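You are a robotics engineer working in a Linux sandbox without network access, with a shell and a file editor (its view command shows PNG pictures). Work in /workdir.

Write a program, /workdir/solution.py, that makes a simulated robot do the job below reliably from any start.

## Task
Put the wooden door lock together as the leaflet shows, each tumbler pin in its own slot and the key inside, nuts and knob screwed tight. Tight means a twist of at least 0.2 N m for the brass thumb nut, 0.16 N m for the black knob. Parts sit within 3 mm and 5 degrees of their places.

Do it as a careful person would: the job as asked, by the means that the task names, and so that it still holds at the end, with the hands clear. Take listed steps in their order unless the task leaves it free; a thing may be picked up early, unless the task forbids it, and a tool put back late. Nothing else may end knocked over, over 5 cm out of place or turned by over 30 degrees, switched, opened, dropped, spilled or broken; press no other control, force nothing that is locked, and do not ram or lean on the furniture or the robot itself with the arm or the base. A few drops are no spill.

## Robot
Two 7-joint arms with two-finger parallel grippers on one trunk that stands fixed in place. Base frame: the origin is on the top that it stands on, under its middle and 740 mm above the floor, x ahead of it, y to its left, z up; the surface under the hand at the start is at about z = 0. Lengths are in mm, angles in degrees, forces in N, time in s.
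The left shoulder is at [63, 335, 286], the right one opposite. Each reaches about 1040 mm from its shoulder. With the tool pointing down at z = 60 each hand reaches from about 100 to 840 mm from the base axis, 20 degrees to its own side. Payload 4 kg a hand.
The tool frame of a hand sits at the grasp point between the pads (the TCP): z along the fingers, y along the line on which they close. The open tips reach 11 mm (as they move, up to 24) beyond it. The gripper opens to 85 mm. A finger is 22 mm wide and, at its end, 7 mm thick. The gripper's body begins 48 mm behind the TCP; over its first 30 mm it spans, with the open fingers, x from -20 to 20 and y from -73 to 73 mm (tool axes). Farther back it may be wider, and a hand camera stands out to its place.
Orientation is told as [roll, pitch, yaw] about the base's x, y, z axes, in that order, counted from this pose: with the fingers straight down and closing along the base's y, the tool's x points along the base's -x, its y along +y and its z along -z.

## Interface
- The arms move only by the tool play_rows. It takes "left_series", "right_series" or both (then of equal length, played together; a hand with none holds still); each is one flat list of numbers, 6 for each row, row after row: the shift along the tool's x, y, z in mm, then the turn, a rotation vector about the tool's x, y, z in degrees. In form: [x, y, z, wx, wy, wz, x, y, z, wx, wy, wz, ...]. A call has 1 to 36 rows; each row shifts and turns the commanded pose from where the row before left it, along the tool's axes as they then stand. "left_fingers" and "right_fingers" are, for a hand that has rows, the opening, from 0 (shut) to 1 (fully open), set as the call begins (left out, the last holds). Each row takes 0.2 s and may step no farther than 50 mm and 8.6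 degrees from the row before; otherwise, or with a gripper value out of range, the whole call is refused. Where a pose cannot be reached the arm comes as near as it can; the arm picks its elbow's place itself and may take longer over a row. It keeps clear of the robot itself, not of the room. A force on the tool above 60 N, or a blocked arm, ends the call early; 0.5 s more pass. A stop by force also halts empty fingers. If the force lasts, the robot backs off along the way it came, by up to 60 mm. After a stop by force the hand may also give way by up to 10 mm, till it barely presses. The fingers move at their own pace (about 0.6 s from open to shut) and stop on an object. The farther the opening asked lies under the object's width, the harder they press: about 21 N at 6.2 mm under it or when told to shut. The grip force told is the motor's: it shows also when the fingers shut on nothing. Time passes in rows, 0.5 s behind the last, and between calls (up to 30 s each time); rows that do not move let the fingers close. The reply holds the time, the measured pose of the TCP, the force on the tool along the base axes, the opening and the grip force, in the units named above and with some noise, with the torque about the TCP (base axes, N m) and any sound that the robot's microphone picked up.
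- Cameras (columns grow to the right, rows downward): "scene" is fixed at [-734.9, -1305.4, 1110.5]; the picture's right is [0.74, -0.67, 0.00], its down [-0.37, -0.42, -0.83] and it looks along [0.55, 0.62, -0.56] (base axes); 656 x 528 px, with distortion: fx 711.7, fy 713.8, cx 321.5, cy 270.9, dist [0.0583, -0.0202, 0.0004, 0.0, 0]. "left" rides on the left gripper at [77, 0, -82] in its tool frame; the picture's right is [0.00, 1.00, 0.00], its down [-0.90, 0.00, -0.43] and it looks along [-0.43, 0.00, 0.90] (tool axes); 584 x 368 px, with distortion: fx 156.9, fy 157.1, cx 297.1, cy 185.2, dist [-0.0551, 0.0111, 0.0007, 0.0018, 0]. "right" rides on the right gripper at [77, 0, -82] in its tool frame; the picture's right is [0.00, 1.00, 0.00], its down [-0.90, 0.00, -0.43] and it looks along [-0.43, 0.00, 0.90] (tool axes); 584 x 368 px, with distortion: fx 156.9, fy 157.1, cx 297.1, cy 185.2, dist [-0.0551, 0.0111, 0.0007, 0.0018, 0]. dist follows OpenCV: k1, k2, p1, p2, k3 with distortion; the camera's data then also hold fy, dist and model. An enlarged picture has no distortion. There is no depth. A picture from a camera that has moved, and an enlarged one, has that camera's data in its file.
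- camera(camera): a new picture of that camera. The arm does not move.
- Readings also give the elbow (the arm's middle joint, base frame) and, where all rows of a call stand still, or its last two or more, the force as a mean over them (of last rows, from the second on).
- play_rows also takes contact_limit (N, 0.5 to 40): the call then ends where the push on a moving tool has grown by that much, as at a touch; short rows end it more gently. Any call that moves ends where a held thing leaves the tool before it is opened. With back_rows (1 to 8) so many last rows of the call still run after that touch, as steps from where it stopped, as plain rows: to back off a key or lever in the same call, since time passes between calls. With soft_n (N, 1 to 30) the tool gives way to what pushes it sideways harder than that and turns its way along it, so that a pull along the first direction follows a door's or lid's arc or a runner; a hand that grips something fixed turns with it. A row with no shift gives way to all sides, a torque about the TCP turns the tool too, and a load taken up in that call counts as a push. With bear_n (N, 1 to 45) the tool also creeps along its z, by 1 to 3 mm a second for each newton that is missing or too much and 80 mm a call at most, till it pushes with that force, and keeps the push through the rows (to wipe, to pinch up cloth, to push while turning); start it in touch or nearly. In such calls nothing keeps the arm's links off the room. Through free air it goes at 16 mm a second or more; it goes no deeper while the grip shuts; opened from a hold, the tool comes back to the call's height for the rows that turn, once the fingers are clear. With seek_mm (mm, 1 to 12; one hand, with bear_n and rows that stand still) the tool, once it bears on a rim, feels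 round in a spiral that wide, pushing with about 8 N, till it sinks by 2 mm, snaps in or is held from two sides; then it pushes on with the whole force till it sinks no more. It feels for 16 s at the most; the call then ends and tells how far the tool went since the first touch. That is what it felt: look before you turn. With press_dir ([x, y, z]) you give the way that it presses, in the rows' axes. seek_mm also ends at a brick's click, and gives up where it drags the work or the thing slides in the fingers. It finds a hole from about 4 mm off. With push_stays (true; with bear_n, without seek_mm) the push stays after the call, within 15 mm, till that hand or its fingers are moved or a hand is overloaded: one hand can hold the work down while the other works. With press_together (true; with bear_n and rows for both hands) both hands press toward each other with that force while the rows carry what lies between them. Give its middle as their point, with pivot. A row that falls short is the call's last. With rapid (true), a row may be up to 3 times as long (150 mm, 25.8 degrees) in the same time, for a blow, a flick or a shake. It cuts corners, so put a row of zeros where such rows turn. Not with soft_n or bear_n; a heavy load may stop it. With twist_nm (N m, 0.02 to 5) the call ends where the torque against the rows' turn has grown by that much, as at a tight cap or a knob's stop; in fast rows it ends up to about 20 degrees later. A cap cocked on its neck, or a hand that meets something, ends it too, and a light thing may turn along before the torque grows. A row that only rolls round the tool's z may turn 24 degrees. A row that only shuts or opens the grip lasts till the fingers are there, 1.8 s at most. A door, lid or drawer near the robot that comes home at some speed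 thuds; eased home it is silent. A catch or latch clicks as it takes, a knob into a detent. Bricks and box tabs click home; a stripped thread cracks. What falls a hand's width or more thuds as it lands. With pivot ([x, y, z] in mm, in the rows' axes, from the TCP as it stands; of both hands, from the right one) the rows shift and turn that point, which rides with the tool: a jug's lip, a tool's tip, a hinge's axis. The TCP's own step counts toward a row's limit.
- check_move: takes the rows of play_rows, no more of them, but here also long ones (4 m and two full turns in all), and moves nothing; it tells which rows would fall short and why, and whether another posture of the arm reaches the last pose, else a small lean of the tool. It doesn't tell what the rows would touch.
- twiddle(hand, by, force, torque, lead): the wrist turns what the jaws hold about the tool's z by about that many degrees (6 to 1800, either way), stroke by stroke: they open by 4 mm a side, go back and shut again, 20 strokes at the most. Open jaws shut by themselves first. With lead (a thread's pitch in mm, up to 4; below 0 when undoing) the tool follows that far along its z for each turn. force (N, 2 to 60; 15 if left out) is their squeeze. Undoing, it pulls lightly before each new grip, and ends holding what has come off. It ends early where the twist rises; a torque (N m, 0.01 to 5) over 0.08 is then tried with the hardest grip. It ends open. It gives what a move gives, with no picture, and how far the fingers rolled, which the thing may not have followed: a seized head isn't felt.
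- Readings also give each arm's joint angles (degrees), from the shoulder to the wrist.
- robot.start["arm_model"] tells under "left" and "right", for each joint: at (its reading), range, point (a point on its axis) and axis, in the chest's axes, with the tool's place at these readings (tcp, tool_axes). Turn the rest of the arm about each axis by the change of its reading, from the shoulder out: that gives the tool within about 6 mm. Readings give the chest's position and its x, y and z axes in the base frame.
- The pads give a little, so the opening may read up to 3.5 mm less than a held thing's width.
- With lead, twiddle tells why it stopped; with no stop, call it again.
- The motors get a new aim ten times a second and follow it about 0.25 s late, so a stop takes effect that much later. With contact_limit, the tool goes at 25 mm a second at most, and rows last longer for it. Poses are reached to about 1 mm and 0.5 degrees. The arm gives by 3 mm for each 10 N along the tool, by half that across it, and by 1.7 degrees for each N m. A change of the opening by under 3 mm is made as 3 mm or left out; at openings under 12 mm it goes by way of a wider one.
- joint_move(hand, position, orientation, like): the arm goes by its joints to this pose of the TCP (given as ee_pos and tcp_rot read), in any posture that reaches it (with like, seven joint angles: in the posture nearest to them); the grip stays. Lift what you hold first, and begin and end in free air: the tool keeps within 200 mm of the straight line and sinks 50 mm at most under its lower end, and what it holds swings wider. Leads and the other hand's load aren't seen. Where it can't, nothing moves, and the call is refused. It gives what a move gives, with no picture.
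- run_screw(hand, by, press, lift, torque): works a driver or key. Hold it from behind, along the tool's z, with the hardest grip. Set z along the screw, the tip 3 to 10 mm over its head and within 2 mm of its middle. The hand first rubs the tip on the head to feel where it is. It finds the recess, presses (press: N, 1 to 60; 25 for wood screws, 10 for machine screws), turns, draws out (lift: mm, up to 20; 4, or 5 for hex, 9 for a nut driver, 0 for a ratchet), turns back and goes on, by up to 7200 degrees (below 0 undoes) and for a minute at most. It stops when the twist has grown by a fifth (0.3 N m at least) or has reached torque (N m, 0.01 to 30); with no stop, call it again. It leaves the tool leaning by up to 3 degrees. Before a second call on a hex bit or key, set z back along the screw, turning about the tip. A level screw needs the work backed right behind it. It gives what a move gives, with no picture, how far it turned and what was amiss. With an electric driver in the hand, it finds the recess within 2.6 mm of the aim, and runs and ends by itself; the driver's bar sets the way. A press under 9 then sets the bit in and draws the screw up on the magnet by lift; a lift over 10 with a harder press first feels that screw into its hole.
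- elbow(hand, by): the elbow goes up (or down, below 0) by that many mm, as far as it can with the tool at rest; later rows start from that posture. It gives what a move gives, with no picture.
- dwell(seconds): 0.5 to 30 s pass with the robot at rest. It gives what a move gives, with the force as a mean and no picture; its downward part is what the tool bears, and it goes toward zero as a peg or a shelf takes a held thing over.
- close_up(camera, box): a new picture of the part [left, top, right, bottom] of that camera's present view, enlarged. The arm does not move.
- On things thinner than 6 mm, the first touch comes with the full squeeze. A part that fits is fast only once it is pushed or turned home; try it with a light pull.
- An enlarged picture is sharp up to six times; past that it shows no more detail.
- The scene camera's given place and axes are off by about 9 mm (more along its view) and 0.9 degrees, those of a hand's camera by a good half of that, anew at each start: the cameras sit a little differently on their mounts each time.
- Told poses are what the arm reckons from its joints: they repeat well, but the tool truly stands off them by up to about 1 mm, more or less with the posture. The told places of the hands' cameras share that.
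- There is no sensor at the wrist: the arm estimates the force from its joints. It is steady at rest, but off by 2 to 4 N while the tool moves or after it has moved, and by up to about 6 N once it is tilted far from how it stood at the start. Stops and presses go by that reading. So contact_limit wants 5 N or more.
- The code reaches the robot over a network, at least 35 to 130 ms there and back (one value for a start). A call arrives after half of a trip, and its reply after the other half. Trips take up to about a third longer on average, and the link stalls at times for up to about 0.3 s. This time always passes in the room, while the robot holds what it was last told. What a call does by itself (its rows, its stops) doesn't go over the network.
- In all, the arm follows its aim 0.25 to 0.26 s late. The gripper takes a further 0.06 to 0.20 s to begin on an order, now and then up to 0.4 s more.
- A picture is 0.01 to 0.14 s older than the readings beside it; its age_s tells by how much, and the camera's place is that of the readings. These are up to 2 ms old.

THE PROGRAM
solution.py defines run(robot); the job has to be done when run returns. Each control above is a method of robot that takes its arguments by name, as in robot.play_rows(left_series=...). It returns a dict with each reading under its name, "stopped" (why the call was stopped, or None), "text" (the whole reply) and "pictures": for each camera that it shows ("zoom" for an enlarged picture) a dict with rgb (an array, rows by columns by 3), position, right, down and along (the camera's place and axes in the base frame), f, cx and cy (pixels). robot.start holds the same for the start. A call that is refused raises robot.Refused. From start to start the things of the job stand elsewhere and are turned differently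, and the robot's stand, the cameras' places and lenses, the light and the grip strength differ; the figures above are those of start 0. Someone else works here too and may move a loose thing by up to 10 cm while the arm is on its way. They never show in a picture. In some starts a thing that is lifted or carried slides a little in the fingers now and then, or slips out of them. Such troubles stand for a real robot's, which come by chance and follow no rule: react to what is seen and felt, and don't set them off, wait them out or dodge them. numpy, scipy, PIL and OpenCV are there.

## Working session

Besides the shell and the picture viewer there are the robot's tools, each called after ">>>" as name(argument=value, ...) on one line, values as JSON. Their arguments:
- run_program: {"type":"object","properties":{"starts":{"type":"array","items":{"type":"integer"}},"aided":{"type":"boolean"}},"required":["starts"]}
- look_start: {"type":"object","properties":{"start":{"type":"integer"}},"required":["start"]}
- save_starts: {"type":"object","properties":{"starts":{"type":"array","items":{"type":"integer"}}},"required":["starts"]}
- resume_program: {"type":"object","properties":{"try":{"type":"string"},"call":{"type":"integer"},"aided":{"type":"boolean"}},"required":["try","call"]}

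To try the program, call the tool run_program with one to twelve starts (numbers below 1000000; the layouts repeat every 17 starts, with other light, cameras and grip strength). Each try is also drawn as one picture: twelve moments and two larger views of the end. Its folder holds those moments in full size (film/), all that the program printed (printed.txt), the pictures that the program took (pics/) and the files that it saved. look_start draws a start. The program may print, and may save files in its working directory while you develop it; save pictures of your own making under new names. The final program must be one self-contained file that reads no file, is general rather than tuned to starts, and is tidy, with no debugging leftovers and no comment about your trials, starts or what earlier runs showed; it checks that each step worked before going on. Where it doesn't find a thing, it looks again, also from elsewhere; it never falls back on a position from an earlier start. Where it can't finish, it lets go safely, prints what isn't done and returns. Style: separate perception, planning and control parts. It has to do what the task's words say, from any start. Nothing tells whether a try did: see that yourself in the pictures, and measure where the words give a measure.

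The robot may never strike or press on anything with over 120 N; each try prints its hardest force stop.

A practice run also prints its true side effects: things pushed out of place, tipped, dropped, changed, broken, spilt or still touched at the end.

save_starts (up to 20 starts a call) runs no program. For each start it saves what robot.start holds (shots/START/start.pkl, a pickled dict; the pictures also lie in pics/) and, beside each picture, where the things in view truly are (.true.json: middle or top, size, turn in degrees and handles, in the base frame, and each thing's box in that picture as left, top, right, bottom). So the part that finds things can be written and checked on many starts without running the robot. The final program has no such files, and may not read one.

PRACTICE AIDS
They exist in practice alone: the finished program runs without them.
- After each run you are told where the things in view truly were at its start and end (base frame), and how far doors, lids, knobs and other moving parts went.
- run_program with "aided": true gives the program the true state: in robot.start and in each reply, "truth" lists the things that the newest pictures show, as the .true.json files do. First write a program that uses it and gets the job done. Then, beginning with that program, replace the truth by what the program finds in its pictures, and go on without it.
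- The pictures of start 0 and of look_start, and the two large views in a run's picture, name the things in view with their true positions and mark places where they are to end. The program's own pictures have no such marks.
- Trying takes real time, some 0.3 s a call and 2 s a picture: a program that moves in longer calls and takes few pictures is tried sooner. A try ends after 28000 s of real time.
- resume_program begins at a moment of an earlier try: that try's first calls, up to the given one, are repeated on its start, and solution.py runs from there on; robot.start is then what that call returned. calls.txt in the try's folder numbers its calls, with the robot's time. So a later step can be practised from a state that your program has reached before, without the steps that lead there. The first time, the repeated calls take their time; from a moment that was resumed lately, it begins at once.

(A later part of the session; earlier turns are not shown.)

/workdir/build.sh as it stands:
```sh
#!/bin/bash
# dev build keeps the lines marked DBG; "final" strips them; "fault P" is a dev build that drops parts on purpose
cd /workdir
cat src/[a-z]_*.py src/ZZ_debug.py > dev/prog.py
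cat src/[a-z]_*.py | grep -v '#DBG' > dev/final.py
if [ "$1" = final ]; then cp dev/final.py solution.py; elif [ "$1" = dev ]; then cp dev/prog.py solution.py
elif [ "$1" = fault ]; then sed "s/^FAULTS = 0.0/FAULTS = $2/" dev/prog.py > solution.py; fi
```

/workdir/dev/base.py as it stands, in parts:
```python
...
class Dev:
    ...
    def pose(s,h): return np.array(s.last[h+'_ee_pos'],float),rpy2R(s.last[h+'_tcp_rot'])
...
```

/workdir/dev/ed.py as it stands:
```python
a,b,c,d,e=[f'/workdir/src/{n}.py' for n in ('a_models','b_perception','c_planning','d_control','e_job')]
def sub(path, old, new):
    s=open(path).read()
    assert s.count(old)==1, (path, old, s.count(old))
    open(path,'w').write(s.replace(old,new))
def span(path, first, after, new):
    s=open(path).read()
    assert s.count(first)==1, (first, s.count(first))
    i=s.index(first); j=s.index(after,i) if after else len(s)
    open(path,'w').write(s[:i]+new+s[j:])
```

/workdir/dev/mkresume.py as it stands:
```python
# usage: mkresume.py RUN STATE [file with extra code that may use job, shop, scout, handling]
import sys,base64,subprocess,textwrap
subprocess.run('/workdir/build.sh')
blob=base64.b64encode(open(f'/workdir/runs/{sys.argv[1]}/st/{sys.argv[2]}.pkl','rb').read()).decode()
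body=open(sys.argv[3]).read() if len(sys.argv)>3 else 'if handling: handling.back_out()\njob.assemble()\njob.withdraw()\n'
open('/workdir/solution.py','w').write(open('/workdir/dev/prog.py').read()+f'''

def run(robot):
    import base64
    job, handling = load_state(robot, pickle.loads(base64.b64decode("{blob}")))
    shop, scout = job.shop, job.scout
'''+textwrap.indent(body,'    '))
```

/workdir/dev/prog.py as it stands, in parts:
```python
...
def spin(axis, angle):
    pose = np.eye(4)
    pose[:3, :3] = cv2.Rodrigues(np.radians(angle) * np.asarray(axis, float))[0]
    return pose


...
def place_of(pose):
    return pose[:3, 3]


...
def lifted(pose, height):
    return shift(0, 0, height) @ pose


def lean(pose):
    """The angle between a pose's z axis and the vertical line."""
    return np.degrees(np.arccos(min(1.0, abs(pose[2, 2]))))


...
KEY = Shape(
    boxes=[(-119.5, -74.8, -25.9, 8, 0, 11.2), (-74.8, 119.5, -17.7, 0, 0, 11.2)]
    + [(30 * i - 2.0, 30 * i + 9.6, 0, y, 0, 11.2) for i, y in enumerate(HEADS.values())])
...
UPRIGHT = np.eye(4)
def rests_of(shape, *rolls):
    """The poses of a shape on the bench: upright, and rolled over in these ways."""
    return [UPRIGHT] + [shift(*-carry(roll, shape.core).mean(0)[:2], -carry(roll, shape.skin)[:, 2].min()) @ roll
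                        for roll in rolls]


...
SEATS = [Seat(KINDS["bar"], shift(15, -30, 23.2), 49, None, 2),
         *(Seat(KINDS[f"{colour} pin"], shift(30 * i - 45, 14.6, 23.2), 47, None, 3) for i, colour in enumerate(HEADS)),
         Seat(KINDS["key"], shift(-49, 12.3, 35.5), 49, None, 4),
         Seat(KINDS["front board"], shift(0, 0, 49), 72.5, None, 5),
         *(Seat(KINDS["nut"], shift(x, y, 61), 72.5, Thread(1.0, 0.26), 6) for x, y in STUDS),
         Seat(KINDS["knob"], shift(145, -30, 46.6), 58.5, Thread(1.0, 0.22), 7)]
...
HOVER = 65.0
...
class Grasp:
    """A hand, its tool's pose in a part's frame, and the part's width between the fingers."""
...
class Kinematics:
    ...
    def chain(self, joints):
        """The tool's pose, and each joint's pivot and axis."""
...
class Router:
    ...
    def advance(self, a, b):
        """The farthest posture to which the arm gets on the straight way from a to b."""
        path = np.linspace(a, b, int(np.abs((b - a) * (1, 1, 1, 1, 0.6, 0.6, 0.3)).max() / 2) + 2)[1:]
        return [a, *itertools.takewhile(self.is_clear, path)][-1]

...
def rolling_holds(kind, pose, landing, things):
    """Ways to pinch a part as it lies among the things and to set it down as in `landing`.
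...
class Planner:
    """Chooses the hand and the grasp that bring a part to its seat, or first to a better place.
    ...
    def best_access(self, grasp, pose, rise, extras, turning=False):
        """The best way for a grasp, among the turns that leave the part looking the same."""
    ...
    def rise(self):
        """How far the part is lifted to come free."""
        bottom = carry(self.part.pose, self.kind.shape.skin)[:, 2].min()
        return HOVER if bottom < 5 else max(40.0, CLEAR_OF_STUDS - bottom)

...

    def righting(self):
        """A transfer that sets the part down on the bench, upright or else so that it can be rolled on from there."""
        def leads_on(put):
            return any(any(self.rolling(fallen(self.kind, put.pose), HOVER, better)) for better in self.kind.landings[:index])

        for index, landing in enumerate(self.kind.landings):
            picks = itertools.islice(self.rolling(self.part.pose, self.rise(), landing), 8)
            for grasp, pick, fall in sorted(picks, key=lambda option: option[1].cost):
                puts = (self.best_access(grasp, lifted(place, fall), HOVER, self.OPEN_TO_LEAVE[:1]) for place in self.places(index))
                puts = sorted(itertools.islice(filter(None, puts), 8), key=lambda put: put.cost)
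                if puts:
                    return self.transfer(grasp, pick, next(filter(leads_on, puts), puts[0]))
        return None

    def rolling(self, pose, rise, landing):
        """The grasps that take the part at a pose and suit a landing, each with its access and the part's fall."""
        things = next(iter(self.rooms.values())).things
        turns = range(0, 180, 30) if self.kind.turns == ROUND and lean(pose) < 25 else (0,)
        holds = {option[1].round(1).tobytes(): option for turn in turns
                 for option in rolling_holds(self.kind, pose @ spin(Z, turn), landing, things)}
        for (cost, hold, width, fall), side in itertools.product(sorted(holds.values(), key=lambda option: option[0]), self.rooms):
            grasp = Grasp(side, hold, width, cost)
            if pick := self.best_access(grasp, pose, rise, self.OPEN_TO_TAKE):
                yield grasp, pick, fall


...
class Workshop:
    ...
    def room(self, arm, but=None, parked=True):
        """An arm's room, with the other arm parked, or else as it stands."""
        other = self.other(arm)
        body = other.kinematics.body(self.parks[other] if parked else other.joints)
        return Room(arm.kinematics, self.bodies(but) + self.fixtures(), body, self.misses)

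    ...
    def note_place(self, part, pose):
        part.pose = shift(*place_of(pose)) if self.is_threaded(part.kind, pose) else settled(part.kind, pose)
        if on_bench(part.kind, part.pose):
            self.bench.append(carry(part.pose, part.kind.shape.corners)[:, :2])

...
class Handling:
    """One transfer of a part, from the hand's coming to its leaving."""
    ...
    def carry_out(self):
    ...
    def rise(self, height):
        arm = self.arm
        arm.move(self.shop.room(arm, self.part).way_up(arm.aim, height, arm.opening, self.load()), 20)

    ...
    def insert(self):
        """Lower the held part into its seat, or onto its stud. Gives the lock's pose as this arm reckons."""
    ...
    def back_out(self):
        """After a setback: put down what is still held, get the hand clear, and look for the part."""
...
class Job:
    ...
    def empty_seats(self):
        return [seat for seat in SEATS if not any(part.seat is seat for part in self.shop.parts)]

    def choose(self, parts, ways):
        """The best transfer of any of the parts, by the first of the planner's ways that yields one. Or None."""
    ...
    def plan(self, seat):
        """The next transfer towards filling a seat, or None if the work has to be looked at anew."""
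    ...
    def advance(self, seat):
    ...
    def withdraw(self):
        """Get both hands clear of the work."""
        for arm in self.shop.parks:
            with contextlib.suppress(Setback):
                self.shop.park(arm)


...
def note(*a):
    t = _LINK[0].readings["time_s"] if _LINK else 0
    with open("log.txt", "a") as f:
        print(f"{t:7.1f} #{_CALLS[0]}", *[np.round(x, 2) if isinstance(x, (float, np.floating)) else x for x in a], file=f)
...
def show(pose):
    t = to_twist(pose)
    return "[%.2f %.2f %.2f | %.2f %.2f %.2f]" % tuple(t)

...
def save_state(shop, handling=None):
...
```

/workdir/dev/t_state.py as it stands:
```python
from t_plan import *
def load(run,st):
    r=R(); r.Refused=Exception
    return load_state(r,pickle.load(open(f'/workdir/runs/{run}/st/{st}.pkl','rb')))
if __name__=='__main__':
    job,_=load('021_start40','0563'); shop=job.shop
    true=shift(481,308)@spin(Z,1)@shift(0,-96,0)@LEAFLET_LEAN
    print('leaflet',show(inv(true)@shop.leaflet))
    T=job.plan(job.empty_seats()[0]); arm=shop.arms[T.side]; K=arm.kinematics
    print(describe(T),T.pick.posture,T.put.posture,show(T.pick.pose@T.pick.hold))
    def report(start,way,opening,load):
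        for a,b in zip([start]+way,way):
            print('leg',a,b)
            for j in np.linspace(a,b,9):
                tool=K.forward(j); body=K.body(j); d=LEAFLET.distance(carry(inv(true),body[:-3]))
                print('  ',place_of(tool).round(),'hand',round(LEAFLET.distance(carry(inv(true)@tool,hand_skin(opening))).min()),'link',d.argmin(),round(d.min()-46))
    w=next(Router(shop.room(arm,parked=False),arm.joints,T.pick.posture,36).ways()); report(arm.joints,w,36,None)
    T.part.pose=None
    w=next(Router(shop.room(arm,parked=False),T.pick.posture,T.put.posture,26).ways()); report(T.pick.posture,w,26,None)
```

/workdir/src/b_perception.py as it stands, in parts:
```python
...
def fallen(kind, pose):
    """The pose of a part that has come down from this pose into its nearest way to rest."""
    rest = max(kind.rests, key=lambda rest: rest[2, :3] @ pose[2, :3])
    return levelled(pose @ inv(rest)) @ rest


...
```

```bash
cd /workdir; cat dev/t_plan.py; grep -nE "PLAN|HUNT|SETBACK|FAILED" runs/023_start58/log.txt | cut -c1-220 | sed -n 1,60p; ls runs/023_start58/st | tr '\n' ' '
```

```text
from common import *
import prog
prog.note=lambda *a:None
NAME={'notched sliding bar':'bar','toothed wooden key':'key','lock front board':'front board','brass thumb nut':'nut','black knob':'knob',**{c+' tumbler pin':c+' pin' for c in PINS}}
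LOCKS={0:(345,-240,-90),7:(345,-240,-90),11:(345,-240,-90),15:(345,260,-90),16:(296,-140,-90),4:(490,-5,0),1:(590,-5,0),5:(590,-5,0),6:(590,-5,0),8:(590,-5,0),13:(345,-190,-90)}
class R: pass
def make(s):
    r=R(); r.start=pickle.load(open(f'/workdir/shots/{s}/start.pkl','rb')); job=Job(r); shop=job.shop
    x,y,a=LOCKS.get(s,(345,-140,-90)); shop.lock=shift(x,y)@spin(Z,a)
    for t in truth(s):
        if t['name']=='lock leaflet' and norm(np.array(t['centre'][:2])-(x,y))<420: shop.leaflet=tpose(t)@shift(0,-96,0)@LEAFLET_LEAN
        if t['name'] in NAME:
            p=next(p for p in shop.parts if p.kind.name==NAME[t['name']] and p.pose is None); shop.note_place(p,tpose(t))
    for arm in shop.arms.values():
        shop.parks[arm]=shop.room(arm,parked=False).parking(carry(shop.lock,LOCK.corners))
    for arm in shop.arms.values():
        shop.link.readings[arm.side+'_joint angles']=shop.parks[arm]
    return job
def describe(T):
    skew=abs(wrap(2*(heading(T.pick.pose)-heading(T.part.pose))))/2 if T.part.kind.turns!=ROUND else 0
    tilt=lean(T.pick.pose@T.pick.hold)
    return f"{T.part.kind.name[:3]}:{T.side[0]}"+(f"t{tilt:.0f}" if tilt>1 else '')+(f"SKEW{skew:.0f}" if skew>1 else '')+('>' if T.seat is None else '')+('' if T.put is None else f"{sum(T.put.sweep)}" if T.put.sweep else '')+(f"(o{T.pick.opening-T.width:.0f})" if T.pick.opening-T.width<19 else '')+(f"(r{T.put.opening-T.width:.0f})" if T.put and T.put.opening-T.width<9 else '')
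if __name__=='__main__':
  for s in map(int,sys.argv[1:]):
    job=make(s); out=[]; t0=time.time()
    for seat in SEATS:
        for k in range(3):
            try: T=job.plan(seat)
            except Setback as e: out.append(f'!!{e}'); break
            except Exception as e: out.append(f'!!{type(e).__name__}'); break
            out.append(describe(T))
            T.part.pose=(T.put or T.pick).pose
            if T.seat: T.part.seat=seat; break
    print(s,f'{time.time()-t0:.0f}s',' '.join(out),flush=True)
25:   99.7 #37 PLAN bar left  tilt 0.0 (0, 0, 40, None) 2.99 50
31:  139.1 #43 SETBACK the bar has been moved [359.80 154.70 34.80 | -179.80 0.47 0.16] 50.4
37:  146.3 #54 HUNT bar [429.18 160.21 17.14 | -0.01 0.05 0.02] 0.89 [{'centre': [429.0, 160.0, 18.0], 'yaw': 0.0, 'tilt': 0, 'foot_top_z': [0.0, 35.0]}]
47:  146.3 #60 PLAN bar left  tilt 0.0 (0, 0, 40, None) 2.01 50
56:  176.2 #74 SETBACK INJECTED drop [383.70 -105.50 226.20 | -153.78 91.68 -0.53] 0.0
60:  181.9 #84 HUNT bar [490.72 -75.81 17.76 | 0.09 -0.01 -66.99] 0.88 [{'centre': [491.0, -76.0, 18.0], 'yaw': -67.0, 'tilt': 0, 'foot_top_z': [0.0, 35.0]}]
68:  181.9 #91 PLAN bar left  tilt 0.0 (0, 0, 40, None) 1.5 50
92:  225.4 #116 PLAN red pin left relay tilt 0.0 (0, 90, np.float64(21.8), None) 14.77 31.8
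104:  253.1 #136 PLAN red pin left relay tilt 30.0 (60, 0, 85, None) 54.08 85
117:  289.4 #157 PLAN red pin left  tilt 12.0 (12, 0, 24, None) 11.55 34
142:  335.9 #184 PLAN cream pin left  tilt 0.0 (0, 0, 18, None) 8.98 34
151:  356.1 #197 SETBACK INJECTED drop [501.00 75.40 159.50 | 100.30 -148.38 3.00] 0.0
164:  372.0 #216 HUNT cream pin [499.95 56.62 6.80 | -1.40 89.71 1.29] 0.99 [{'centre': [500.0, 56.0, 7.0], 'yaw': 11.0, 'tilt': 90, 'foot_top_z': [0.0, 14.0]}]
171:  382.3 #220 PLAN cream pin left relay tilt 0.0 (0, 90, 85, None) 12.13 85
184:  413.9 #239 PLAN cream pin left relay tilt 30.0 (60, 0, 85, None) 54.1 85
198:  455.2 #262 PLAN cream pin left  tilt 0.0 (0, 0, 18, None) 10.31 34
223:  487.9 #287 PLAN black pin left  tilt 0.0 (0, 0, 18, None) 7.23 34
231:  503.7 #297 SETBACK the left arm was stopped: stopped (left hand): the held thing left the tool; the commanded pose is now the measured one [385.10 191.90 110.90 | -174.08 44.70 0.38] 0.0
237:  509.8 #308 HUNT black pin [412.70 184.99 11.63 | 0.15 -0.22 64.07] 0.8 [{'centre': [413.0, 184.0, 12.0], 'yaw': 64.0, 'tilt': 0, 'foot_top_z': [0.0, 24.0]}]
246:  528.7 #313 PLAN black pin left  tilt 0.0 (0, 0, 18, None) 6.48 34
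270:  562.9 #338 PLAN yellow pin left  tilt 12.0 (12, 0, 18, None) 10.21 34
279:  584.6 #352 SETBACK INJECTED drop [334.60 -226.40 195.00 | 5.74 152.12 -2.54] 0.0
287:  612.1 #373 HUNT yellow pin [303.65 -260.91 48.54 | 112.43 140.11 -0.51] 0.86 [{'centre': [304.0, -261.0, 48.0], 'yaw': 103.0, 'tilt': 180, 'foot_top_z': [36.0, 60.0]}]
288:  612.1 #373 PLAN yellow pin right relay tilt 29.52 (60, 90, 85, None) 37.03 85
310:  671.0 #399 PLAN yellow pin left relay tilt 30.0 (60, 0, 85, None) 57.24 85
327:  731.3 #423 PLAN yellow pin left  tilt 0.0 (0, 0, 18, None) 9.93 34
364:  788.8 #460 PLAN key right  tilt 0.0 (0, 0, 44, None) 7.41 54
381:  823.4 #480 SETBACK INJECTED drop [263.40 8.00 170.10 | 165.42 -63.05 -5.18] 0.0
385:  829.0 #490 HUNT key [362.80 -31.88 5.76 | -176.92 32.70 -0.08] 0.81 [{'centre': [363.0, -31.0, 6.0], 'yaw': -21.0, 'tilt': 180, 'foot_top_z': [0.0, 12.0]}]
398:  841.1 #497 PLAN key left relay tilt 0.0 (0, 0, np.float64(27.7), None) 20.22 37.7
411:  879.9 #517 PLAN key left relay tilt 0.0 (0, 0, np.float64(27.7), None) 17.19 37.7
424:  903.3 #535 PLAN key left relay tilt 0.0 (0, 0, np.float64(27.7), None) 17.13 37.7
437:  926.7 #553 PLAN key left relay tilt 0.0 (0, 0, np.float64(27.7), None) 17.13 37.7
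450:  949.7 #571 PLAN key left relay tilt 0.0 (0, 0, np.float64(27.7), None) 17.13 37.7
463:  972.7 #589 PLAN key left relay tilt 0.0 (0, 0, np.float64(27.7), None) 17.13 37.7
475:  995.7 #607 PLAN key left relay tilt 0.0 (0, 0, np.float64(27.7), None) 17.11 37.7
487: 1018.4 #625 PLAN key left relay tilt 0.0 (0, 0, np.float64(27.7), None) 17.1 37.7
499: 1041.7 #643 PLAN key left relay tilt 0.0 (0, 0, np.float64(27.7), None) 17.1 37.7
512: 1065.1 #661 PLAN key left relay tilt 0.0 (0, 0, np.float64(27.7), None) 17.13 37.7
525: 1088.4 #679 PLAN key left relay tilt 0.0 (0, 0, np.float64(27.7), None) 17.13 37.7
537: 1111.5 #697 PLAN key left relay tilt 0.0 (0, 0, np.float64(27.7), None) 17.1 37.7
548: 1128.1 #709 SETBACK something is in the way of the key [165.80 -86.60 36.10 | -127.12 127.34 -0.11] 0.0
570: 1170.8 #740 HUNT key [156.16 -108.43 5.63 | -126.97 127.50 -0.02] 0.78 [{'centre': [156.0, -108.0, 6.0], 'yaw': -90.0, 'tilt': 180, 'foot_top_z': [0.0, 12.0]}]
583: 1182.1 #747 PLAN key left relay tilt 0.0 (0, 0, np.float64(27.7), None) 18.27 37.7
596: 1214.9 #766 PLAN key left relay tilt 0.0 (0, 0, np.float64(27.7), None) 17.12 37.7
609: 1238.2 #784 PLAN key left relay tilt 0.0 (0, 0, np.float64(27.7), None) 17.11 37.7
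621: 1261.4 #802 PLAN key left relay tilt 0.0 (0, 0, np.float64(27.7), None) 17.11 37.7
633: 1284.5 #820 FAILED the key won't go in its place
0037.pkl 0043h.pkl 0060.pkl 0074h.pkl 0091.pkl 0116.pkl 0136.pkl 0157.pkl 0184.pkl 0197h.pkl 0216.pkl 0220.pkl 0239.pkl 0262.pkl 0287.pkl 0297h.pkl 0308.pkl 0313.pkl 0338.pkl 0352h.pkl 0373.pkl 0393.pkl 0399.pkl 0423.pkl 0452.pkl 0460.pkl 0480h.pkl 0490.pkl 0497.pkl 0517.pkl 0535.pkl 0553.pkl 0571.pkl 0589.pkl 0607.pkl 0625.pkl 0643.pkl 0661.pkl 0679.pkl 0697.pkl 0709h.pkl 0740.pkl 0747.pkl 0766.pkl 0784.pkl 0802.pkl 
```

```bash
cd /workdir/dev; cat > t_key.py <<'EOF'
from t_state import *
job,_=load('023_start58',sys.argv[1]); shop=job.shop
part=next(p for p in shop.parts if p.kind.name=='key'); kind=part.kind
print(show(part.pose),show(shop.lock))
rooms={s:shop.room(a,part) for s,a in shop.arms.items()}
P=Planner(rooms,{s:a.joints for s,a in shop.arms.items()},part,SEATS[5],shop.lock,shop.free_places)
def slant(t): return np.degrees(np.arccos(-t[2,2]))
for index in (3,):
    landing=kind.landings[index]
    H=rolling_holds(kind,part.pose,landing,[])
    for c,h,w,f in H: print(f'cost {c:.1f} w {w} fall {f:.1f} slants {slant(part.pose@h):.0f} {slant(landing@h):.0f} camup {(part.pose@h)[2,0]:.2f} {(landing@h)[2,0]:.2f}',place_of(h).round())
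    print('places',len(P.places(index)),len(P.places(4)))
    for c,h,w,f in H:
        for side in rooms:
            g=Grasp(side,h,w,c); t0=time.time()
            picks=[i for i,p in enumerate(P.places(4)) if P.best_access(g,p,HOVER,P.OPEN_TO_TAKE)]
            puts=[i for i,p in enumerate(P.places(3)) if P.best_access(g,lifted(p,f),HOVER,(10,))]
            print(side,'here',bool(P.best_access(g,part.pose,HOVER,P.OPEN_TO_TAKE)),'picks',len(picks),picks[:5],'puts',len(puts),puts[:5],round(time.time()-t0,1))
EOF
OMP_NUM_THREADS=1 python t_key.py 0517
```

```text
[156.31 -107.51 11.20 | 127.16 -127.40 -0.00] [344.80 -239.94 0.00 | 0.00 0.00 -90.07]
cost 30.7 w 33.9 fall 0.0 slants 60 87 camup 0.87 -1.00 [-113.   -9.  -12.]
places 872 545
left here False picks 54 [16, 22, 25, 27, 40] puts 161 [4, 18, 48, 64, 68] 2.6
right here False picks 44 [47, 58, 65, 68, 78] puts 121 [31, 65, 111, 118, 126] 2.9
```

```bash
cd /workdir; sed -n 537,572p runs/023_start58/log.txt | cut -c1-260; cat > /tmp/e2.py <<'EOF'
import sys; sys.path.insert(0,'/workdir/dev')
from ed import *
span(c,'    def righting(self):','    def rolling(self, pose, rise, landing):','''    def righting(self):
        """A transfer that sets the part down on the bench, upright or else so that it can be rolled on from there."""
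        for index in range(len(self.kind.landings)):
            for transfer in itertools.islice(self.setting_down(index), 80):
                pose = fallen(self.kind, transfer.put.pose)
                if index == 0 or any(any(self.rolling(pose, HOVER, better)) for better in self.kind.landings[:index]):
                    return transfer
        return None

    def setting_down(self, index):
        """The transfers that set the part down in one of its landings, the handier ones first."""
        picks = itertools.islice(self.rolling(self.part.pose, self.rise(), self.kind.landings[index]), 8)
        for grasp, pick, fall in sorted(picks, key=lambda option: option[1].cost):
            places = (lifted(place, fall) for place in self.places(index))
            puts = filter(None, (self.best_access(grasp, place, HOVER, self.OPEN_TO_LEAVE[:1]) for place in places))
            for put in itertools.chain(sorted(itertools.islice(puts, 8), key=lambda put: put.cost), puts):
                yield self.transfer(grasp, pick, put)

''')
EOF
python /tmp/e2.py; ./build.sh; cd dev; cat > t_chain.py <<'EOF'
from t_state import *
job,_=load(sys.argv[1],sys.argv[2]); shop=job.shop; seat=job.empty_seats()[0]; job.scout.recover=lambda *a:None
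for _ in range(6):
    t0=time.time(); T=job.plan(seat)
    print(f"{T.part.kind.name} {T.side[0]} t{lean(T.pick.pose@T.pick.hold):.0f}>{lean(T.put.pose@T.put.hold) if T.put else -1:.0f} w{T.width:.0f}+{T.pick.opening-T.width:.0f} L{np.degrees(np.arccos(np.clip((T.put or T.pick).pose[2,2],-1,1))):.0f} c{T.cost:.0f}|",show(T.put.pose),round(time.time()-t0))
    if T.seat: break
    shop.note_place(T.part,fallen(T.part.kind,(T.put or T.pick).pose))
EOF
OMP_NUM_THREADS=1 python t_chain.py 023_start58 0497
```

```text
 1111.5 #697 PLAN key left relay tilt 0.0 (0, 0, np.float64(27.7), None) 17.1 37.7
 1116.4 #700 resting key [0.08 0.04 -0.76 | 0.00 0.04 -0.02] 0.82
 1116.4 #700 kept 210_resting
 1120.1 #703 resting key [-0.16 -0.39 -0.41 | 0.05 -0.01 0.05] 0.82
 1120.1 #703 kept 211_resting
 1121.7 #704 gripped 18.1 24.4
 1123.4 #706 held key [-0.06 -0.27 -0.11 | -0.01 0.13 0.02] 0.96 18.1
 1123.4 #706 kept 212_held
 1124.4 #708 held key [-0.05 -0.03 -0.09 | 0.01 0.06 0.02] 0.98 18.1
 1124.4 #708 kept 213_held
 1128.1 #709   play left stopped in row 14 (left hand): the force on the tool changed by as much as was asked; the commanded pose now lies on the row's line, as far along as the tool got [-0.6, -1.0, 3.7] [0.08, 0.06, 0.13] 0.0
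 1128.1 #709 SETBACK something is in the way of the key [165.80 -86.60 36.10 | -127.12 127.34 -0.11] 0.0
 1136.4 #719 kept 214_wide
 1136.4 #720 lead key [157.22 -106.55 11.89 | 126.89 -127.53 0.14] 0.74 -> [156.67 -106.52 11.91 | 126.87 -127.22 0.15] 0.76 0.76
 1136.4 #720 kept 215_lead
 1136.4 #721 lead key [156.77 -76.53 11.43 | 127.04 -127.36 -0.12] 0.43 -> [156.87 -76.51 11.72 | 126.95 -127.30 -0.24] 0.35 0.35
 1136.4 #721 kept 216_lead
 1136.4 #722 lead key [156.60 -136.75 11.47 | 127.02 -127.37 -0.14] 0.43 -> [156.74 -136.68 11.76 | 127.04 -127.27 -0.29] 0.37 0.37
 1136.4 #722 kept 217_lead
 1136.4 #723 lead key [156.77 -204.23 0.47 | 0.09 -0.03 89.73] 0.36 -> [156.62 -204.20 0.80 | 0.19 -0.01 89.88] 0.64 0.64
 1136.4 #723 kept 218_lead
 1148.9 #728 kept 219_wide
 1148.9 #729 lead key [156.30 -107.22 11.15 | -127.10 127.41 -0.14] 0.7 -> [156.38 -106.99 11.26 | -127.03 127.41 -0.24] 0.7 0.68
 1148.9 #729 kept 220_lead
 1148.9 #730 lead key [156.31 -136.91 11.15 | -127.07 127.44 -0.05] 0.43 -> [156.20 -136.84 11.16 | -127.07 127.39 -0.09] 0.36 0.36
 1148.9 #730 kept 221_lead
 1148.9 #731 lead key [174.08 -107.36 -0.01 | 0.06 -0.04 -90.14] 0.4 -> [174.10 -107.15 0.11 | 0.17 -0.04 -90.14] 0.36 0.36
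 1148.9 #731 kept 222_lead
 1148.9 #732 lead key [156.08 -174.62 0.19 | -0.03 -0.03 89.78] 0.37 -> [156.08 -174.48 0.43 | -0.04 -0.05 89.69] 0.34 0.24
 1148.9 #732 kept 223_lead
 1170.8 #739 kept 224_wide
 1170.8 #740 lead key [156.10 -108.32 10.95 | -126.88 127.57 0.06] 0.72 -> [156.21 -108.43 11.23 | -126.97 127.50 -0.02] 0.78 0.78
 1170.8 #740 kept 225_lead
 1170.8 #740 HUNT key [156.16 -108.43 5.63 | -126.97 127.50 -0.02] 0.78 [{'centre': [156.0, -108.0, 6.0], 'yaw': -90.0, 'tilt': 180, 'foot_top_z': [0.0, 12.0]}]
 1182.1 #742 lockfit [0.65 -0.60 0.27 | -0.09 -0.01 0.05] 0.97
 1182.1 #742 kept 226_lockfit
key l t0>0 w18+20 L180 c22| [351.24 74.61 11.22 | 166.34 68.78 0.00] 5
key l t60>87 w34+20 L33 c74| [168.46 -72.75 65.09 | 38.65 15.98 -130.48] 3
key l t0>0 w34+20 L0 c3| [357.16 -190.96 35.51 | 0.00 0.00 -90.07] 1
```

```bash
cd /workdir/dev; (OMP_NUM_THREADS=1 timeout 500 python t_drop.py bench 5 14 > /tmp/k1.txt 2>&1 &) ; OMP_NUM_THREADS=1 timeout 500 python t_drop.py bench 0 14 > /tmp/k0.txt 2>&1; cat /tmp/k1.txt /tmp/k0.txt; cd ..; python dev/mkresume.py 023_start58 0497
```

```text
0 lay 11 key rest 1 [-161.  111.    6.] yaw 46 5s r t60>87 w34+20 L33 c71| l t0>0 w34+20 L0 c8|
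1 lay 15 key rest 1 [-200.   97.    6.] yaw -151 10s l t0>0 w18+14 L180 c25| l t60>87 w34+20 L33 c72| r t25>25 w34+20 L0 c15| l t0>0 w34+20 L0 c8|
2 lay 3 key rest 0 [-190. -110.    6.] yaw -67 1s l t0>0 w34+20 L0 c6|
3 lay 4 key rest 0 [-234.  -27.    6.] yaw 55 1s r t12>12 w34+20 L0 c5|
4 lay 14 key rest 0 [-272.   99.    6.] yaw 43 0s l t0>0 w34+20 L0 c3|
5 lay 13 key rest 0 [-261.  114.    6.] yaw 65 0s l t0>0 w34+20 L0 c3|
6 lay 10 key rest 0 [-188. -143.    6.] yaw 8 1s l t12>12 w34+20 L0 c6|
7 lay 12 key rest 0 [-326.  117.    6.] yaw 130 1s l t0>0 w34+20 L0 c5|
8 lay 8 key rest 0 [-202. -186.    6.] yaw 21 1s l t0>0 w34+20 L0 c4|
9 lay 16 key rest 1 [-217.   63.    6.] yaw 84 4s r t60>87 w34+20 L33 c73| l t12>12 w34+20 L0 c7|
10 lay 4 key rest 0 [-194. -131.    6.] yaw 100 2s r t0>0 w34+20 L0 c6|
11 lay 12 key rest 1 [-253.   63.    6.] yaw 84 6s r t60>87 w34+20 L33 c72| l t0>0 w34+14 L0 c10|
12 lay 5 key rest 0 [-241.  -48.    6.] yaw 94 1s r t0>0 w34+20 L0 c5|
13 lay 16 key rest 0 [-206.  -29.    6.] yaw 88 1s l t0>0 w34+20 L0 c5|
0 lay 14 bar rest 0 [-286.  178.   18.] yaw -11 1s l t0>0 w30+20 L0 c4|
1 lay 8 bar rest 3 [-349.   53.   12.] yaw -93 7s r t2>58 w30+20 L122 c67| r t0>55 w23+20 L35 c51| r t0>0 w30+20 L0 c9|
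2 lay 14 bar rest 2 [-405.  188.   15.] yaw 36 3s l t0>55 w23+20 L35 c52| l t0>0 w30+20 L0 c2|
3 lay 13 bar rest 0 [-349.   62.   18.] yaw -114 1s r t0>0 w30+20 L0 c7|
4 lay 12 bar rest 2 [-447.  -37.   15.] yaw -98 3s l t10>56 w23+20 L35 c53| l t0>0 w30+20 L0 c8|
5 lay 11 bar rest 2 [-648.  109.   15.] yaw 174 4s l t0>55 w23+20 L35 c52| l t0>0 w30+20 L0 c3|
6 lay 7 bar rest 2 [-386.   45.   15.] yaw 82 5s l t0>55 w23+20 L35 c51| r t0>0 w30+20 L0 c7|
7 lay 16 bar rest 3 [-450.  135.   12.] yaw 60 6s l t2>58 w30+20 L122 c67| l t0>55 w23+20 L35 c52| r t0>0 w30+20 L0 c8|
8 lay 12 bar rest 1 [-395.  157.   15.] yaw -178 3s l t0>55 w23+20 L35 c54| l t0>0 w30+20 L0 c8|
9 lay 7 bar rest 3 [-443.  183.   12.] yaw -156 9s l t2>58 w30+20 L122 c69| r t0>55 w23+20 L35 c53| r t0>0 w30+20 L0 c7|
10 lay 13 bar rest 2 [-399.   15.   15.] yaw -42 4s l t0>55 w23+20 L35 c53| l t25>25 w30+9 L0 c14|
11 lay 2 bar rest 3 [-499.  -16.   12.] yaw 56 6s l t8>59 w30+20 L122 c70| l t0>55 w23+20 L35 c51| l t0>0 w30+20 L0 c2|
12 lay 10 bar rest 3 [-441.  116.   12.] yaw -75 6s l t2>58 w30+20 L122 c68| l t0>55 w23+20 L35 c51| l t0>0 w30+20 L0 c8|
13 lay 15 bar rest 2 [-482.  -95.   15.] yaw 23 4s l t0>55 w23+20 L35 c52| l t0>0 w30+20 L0 c5|
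```

>>> resume_program(try="023_start58", call=497, aided=true)

```text
start 58: the program ran to its end; ended at 2005 s after 639 calls; force stops 0; side effects: none; picture: runs/024_start58/film.png
truly, at the start (base frame, mm): notched sliding bar middle [375.0, 155.0, 18.0], turned 0.0 degrees; red tumbler pin middle [513.0, -111.0, 12.0], turned -161.0 degrees; cream tumbler pin middle [352.0, 345.0, 12.0], turned 63.0 degrees; black tumbler pin middle [357.0, 246.0, 12.0], turned 85.0 degrees; yellow tumbler pin middle [201.0, -73.0, 12.0], turned -105.0 degrees; toothed wooden key middle [284.0, 89.0, 6.0], turned -4.0 degrees; lock front board middle [326.0, -588.0, 15.0], turned 170.0 degrees; brass thumb nut middle [499.0, -327.0, 7.0], turned -19.0 degrees; brass thumb nut middle [476.0, -263.0, 7.0], turned -178.0 degrees; brass thumb nut middle [571.0, -494.0, 7.0], turned 99.0 degrees; brass thumb nut middle [558.0, -440.0, 7.0], turned 49.0 degrees; black knob middle [574.0, 200.0, 16.0], turned 150.0 degrees; lock leaflet middle [663.0, -160.0, 133.0], turned -87.0 degrees
truly, at the end (base frame, mm): notched sliding bar middle [315.0, -254.0, 42.0], turned -90.0 degrees; red tumbler pin middle [359.0, -195.0, 36.0], turned -90.0 degrees; cream tumbler pin middle [360.0, -225.0, 36.0], turned -90.0 degrees; black tumbler pin middle [359.0, -255.0, 36.0], turned -90.0 degrees; yellow tumbler pin middle [359.0, -285.0, 36.0], turned -90.0 degrees; toothed wooden key middle [358.0, -192.0, 42.0], turned -90.0 degrees; lock front board middle [345.0, -240.0, 64.0], turned -90.0 degrees; brass thumb nut middle [286.0, -328.0, 69.0], turned -83.0 degrees; brass thumb nut middle [404.0, -152.0, 69.0], turned 178.0 degrees; brass thumb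 nut middle [286.0, -152.0, 69.0], turned 141.0 degrees; brass thumb nut middle [404.0, -328.0, 69.0], turned 50.0 degrees; black knob middle [314.0, -384.0, 64.0], turned -136.0 degrees
```

```bash
cd /workdir; grep -nE "PLAN|HUNT|SETBACK|FAILED|HEARD|REFUSED" runs/024_start58/log.txt | cut -c1-220 | sed -n 1,60p; cat runs/024_start58/printed.txt; sed -n 1,60p runs/024_start58/log.txt | grep -v kept | cut -c1-200
```

```text
1:  841.1 #497 PLAN key left relay tilt 0.0 (0, 0, np.float64(27.7), None) 21.73 37.7
7:  858.6 #503 PLAN key left  tilt 0.0 (0, 0, 44, None) 3.74 54
73:  916.2 #557 PLAN front board right  tilt 0.0 (0, 0, 36, None) 4.79 46
98:  954.3 #583 PLAN nut right  tilt 0.0 (0, 0, np.float64(35.5), [120, 120]) 18.21 45.5
160: 1146.9 #691 PLAN nut right  tilt 12.0 (12, 0, np.float64(35.5), [84, 84]) 28.72 45.5
226: 1381.6 #804 PLAN nut left  tilt 0.0 (0, 0, np.float64(35.5), [120, 120]) 39.54 35.5
242: 1425.7 #834 PLAN nut right  tilt 0.0 (0, 0, np.float64(35.5), [120, 120]) 18.25 45.5
297: 1591.2 #927 PLAN nut right  tilt 0.0 (0, 0, np.float64(35.5), [120, 120]) 18.54 45.5
352: 1759.2 #1020 PLAN knob right  tilt 12.0 (12, 0, np.float64(38.0), [120, 108]) 28.32 48.0
  841.1 #497 PLAN key left relay tilt 0.0 (0, 0, np.float64(27.7), None) 21.73 37.7
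  858.6 #501 resting key [-0.16 -0.60 0.03 | 0.00 0.01 1.40] 0.11
  858.6 #503 lead key [371.93 38.01 0.37 | 0.02 0.01 5.55] 0.83 -> [371.87 37.92 0.41 | 0.01 0.05 5.57] 0.81 0.81
  858.6 #503 PLAN key left  tilt 0.0 (0, 0, 44, None) 3.74 54
  867.7 #506 resting key [-0.20 -0.28 0.27 | -0.02 -0.02 -0.04] 0.78
  871.4 #509 resting key [0.01 -0.01 0.69 | 0.01 -0.02 -0.09] 0.72
  873.1 #510 gripped 34.0 24.6
  874.7 #512 held key [-0.11 0.15 -0.26 | 0.03 0.16 0.14] 0.71 34.0
  881.5 #515 held key [-0.01 -0.24 0.38 | -0.04 -3.81 -0.05] 0.76 34.0
  881.5 #516 lockfit [-0.39 0.18 0.50 | 0.03 -0.01 0.08] 0.99
  881.5 #516 off [-0.25 1.04 49.20 | -0.04 3.86 0.09]
  883.5 #518 held key [0.04 0.09 -0.01 | -0.01 -0.07 -0.03] 0.75 34.0
  883.5 #519 lockfit [-0.41 -0.25 0.05 | 0.02 -0.02 0.07] 0.92
  883.5 #519 off [-0.31 0.04 17.73 | 0.16 0.04 0.05]
  888.8 #522 down False [-0.32 0.55 1.25 | 0.16 -0.36 -0.05] [-1.9, -0.4, 6.4]
  888.8 #523 held key [-0.39 0.13 3.35 | -0.02 4.28 -0.01] 0.74 34.0
  888.8 #523 seated [-0.23 0.41 5.51 | 0.14 -4.64 -0.05]
  890.6 #525 held key [0.02 -0.10 0.02 | -0.01 0.06 0.05] 0.74 34.0
  890.6 #526 lockfit [-0.61 -0.41 0.37 | 0.00 -0.01 0.06] 0.91
  890.6 #526 off [0.74 -0.17 21.96 | 0.16 -4.32 0.01]
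  892.2 #528 held key [-0.07 -0.00 0.00 | -0.02 0.07 0.01] 0.77 34.0
  892.2 #529 lockfit [-0.11 0.15 -0.24 | 0.01 -0.04 0.07] 0.93
  892.2 #529 off [-0.04 0.18 17.91 | -0.08 0.04 -0.02]
  897.7 #532 down False [0.35 0.32 1.24 | 0.02 -0.36 -0.02] [-2.1, 0.7, 5.0]
  897.7 #533 held key [0.06 0.16 -0.02 | -0.00 0.18 -0.10] 0.72 34.0
  897.7 #533 seated [0.43 0.35 1.57 | 0.02 -0.54 0.08]
  899.7 #535 held key [-0.05 -0.12 -0.02 | -0.00 0.13 0.06] 0.78 34.0
  899.7 #536 lockfit [-0.47 0.01 0.54 | 0.03 -0.03 0.07] 0.96
  899.7 #536 off [0.03 0.28 21.89 | -0.09 -0.37 0.02]
  901.3 #538 held key [-0.03 0.04 0.01 | -0.01 0.12 -0.01] 0.74 34.0
  901.3 #539 lockfit [-0.45 -0.25 0.19 | -0.01 -0.03 0.08] 0.92
  901.3 #539 off [0.45 0.99 18.27 | -0.06 -0.39 0.02]
  906.8 #542 down False [1.20 0.99 1.13 | 0.14 -0.29 0.02] [-2.6, 0.3, 3.9]
  906.8 #543 held key [0.02 0.09 0.02 | 0.00 0.03 -0.07] 0.74 34.0
  906.8 #543 seated [1.21 1.02 1.16 | 0.15 -0.32 0.08]
  912.5 #548 CHECK key [0.92 0.37 0.37 | -0.00 0.03 0.17] 0.7
  916.2 #551 lockfit [-0.87 -0.00 -0.01 | 0.00 0.02 0.07] 0.94
```

View /workdir/runs/024_start58/film.png

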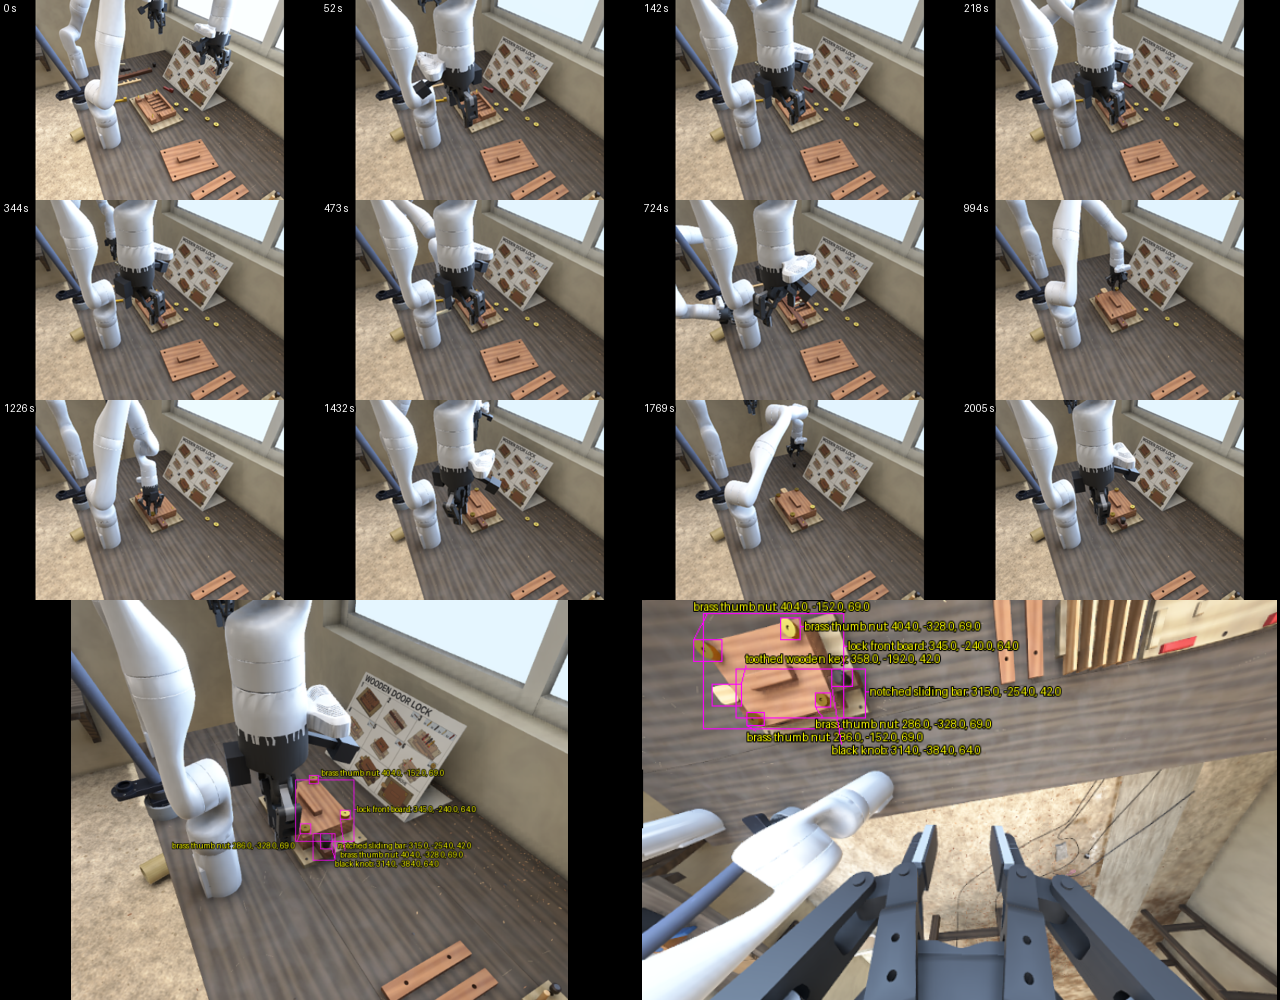

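```bash
cd /workdir; ls runs/024_start58/st | tr '\n' ' '; cat > /tmp/body.py <<'EOF'
part = next(p for p in shop.parts if p.kind.name == "key")
saved = list(part.kind.landings)
part.kind.landings[:] = rests_of(KEY, spin(Y, 33) @ spin(X, 180))[1:] + [UPRIGHT]
for _ in range(5):
    if part.pose is not None and part.pose[2, 2] < 0:
        break
    T = job.choose([part], [Planner.righting])
    note("FLIP", T.side, lean(T.pick.pose @ T.pick.hold), lean(T.put.pose @ T.put.hold), show(T.put.pose))
    h = Handling(shop, scout, T)
    try:
        h.carry_out()
    except Setback as s:
        note("SETBACK", s); h.back_out()
part.kind.landings[:] = saved
note("FLIPPED", show(part.pose))
for _ in range(8):
    if part.seat: break
    save_state(shop)
    job.advance(SEATS[5])
job.withdraw()
EOF
python dev/mkresume.py 024_start58 0503 /tmp/body.py
```

```text
0497.pkl 0503.pkl 0548.pkl 0557.pkl 0583.pkl 0691.pkl 0804.pkl 0834.pkl 0927.pkl 1020.pkl 
```

>>> resume_program(try="024_start58", call=503, aided=true)

```text
start 58: the program ran to its end; ended at 1124 s after 151 calls; force stops 0; side effects: none; picture: runs/025_start58/film.png
truly, at the start (base frame, mm): notched sliding bar middle [375.0, 155.0, 18.0], turned 0.0 degrees; red tumbler pin middle [513.0, -111.0, 12.0], turned -161.0 degrees; cream tumbler pin middle [352.0, 345.0, 12.0], turned 63.0 degrees; black tumbler pin middle [357.0, 246.0, 12.0], turned 85.0 degrees; yellow tumbler pin middle [201.0, -73.0, 12.0], turned -105.0 degrees; toothed wooden key middle [284.0, 89.0, 6.0], turned -4.0 degrees; lock front board middle [326.0, -588.0, 15.0], turned 170.0 degrees; brass thumb nut middle [499.0, -327.0, 7.0], turned -19.0 degrees; brass thumb nut middle [476.0, -263.0, 7.0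], turned -178.0 degrees; brass thumb nut middle [571.0, -494.0, 7.0], turned 99.0 degrees; brass thumb nut middle [558.0, -440.0, 7.0], turned 49.0 degrees; black knob middle [574.0, 200.0, 16.0], turned 150.0 degrees; lock leaflet middle [663.0, -160.0, 133.0], turned -87.0 degrees
truly, at the end (base frame, mm): notched sliding bar middle [315.0, -255.0, 42.0], turned -90.0 degrees; red tumbler pin middle [359.0, -195.0, 36.0], turned -90.0 degrees; cream tumbler pin middle [360.0, -225.0, 36.0], turned -90.0 degrees; black tumbler pin middle [359.0, -255.0, 36.0], turned -90.0 degrees; yellow tumbler pin middle [359.0, -285.0, 36.0], turned -90.0 degrees; toothed wooden key middle [357.0, -191.0, 42.0], turned -90.0 degrees; lock front board middle [326.0, -588.0, 15.0], turned 170.0 degrees; brass thumb nut middle [499.0, -327.0, 7.0], turned -19.0 degrees; brass thumb nut middle [476.0, -263.0, 7.0], turned -178.0 degrees; brass thumb nut middle [571.0, -494.0, 7.0], turned 99.0 degrees; brass thumb nut middle [558.0, -440.0, 7.0], turned 49.0 degrees; black knob middle [574.0, 200.0, 16.0], turned 150.0 degrees
Trying again: the left arm was stopped: stopped (left hand): the held thing left the tool; the commanded pose is now the measured one.
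```

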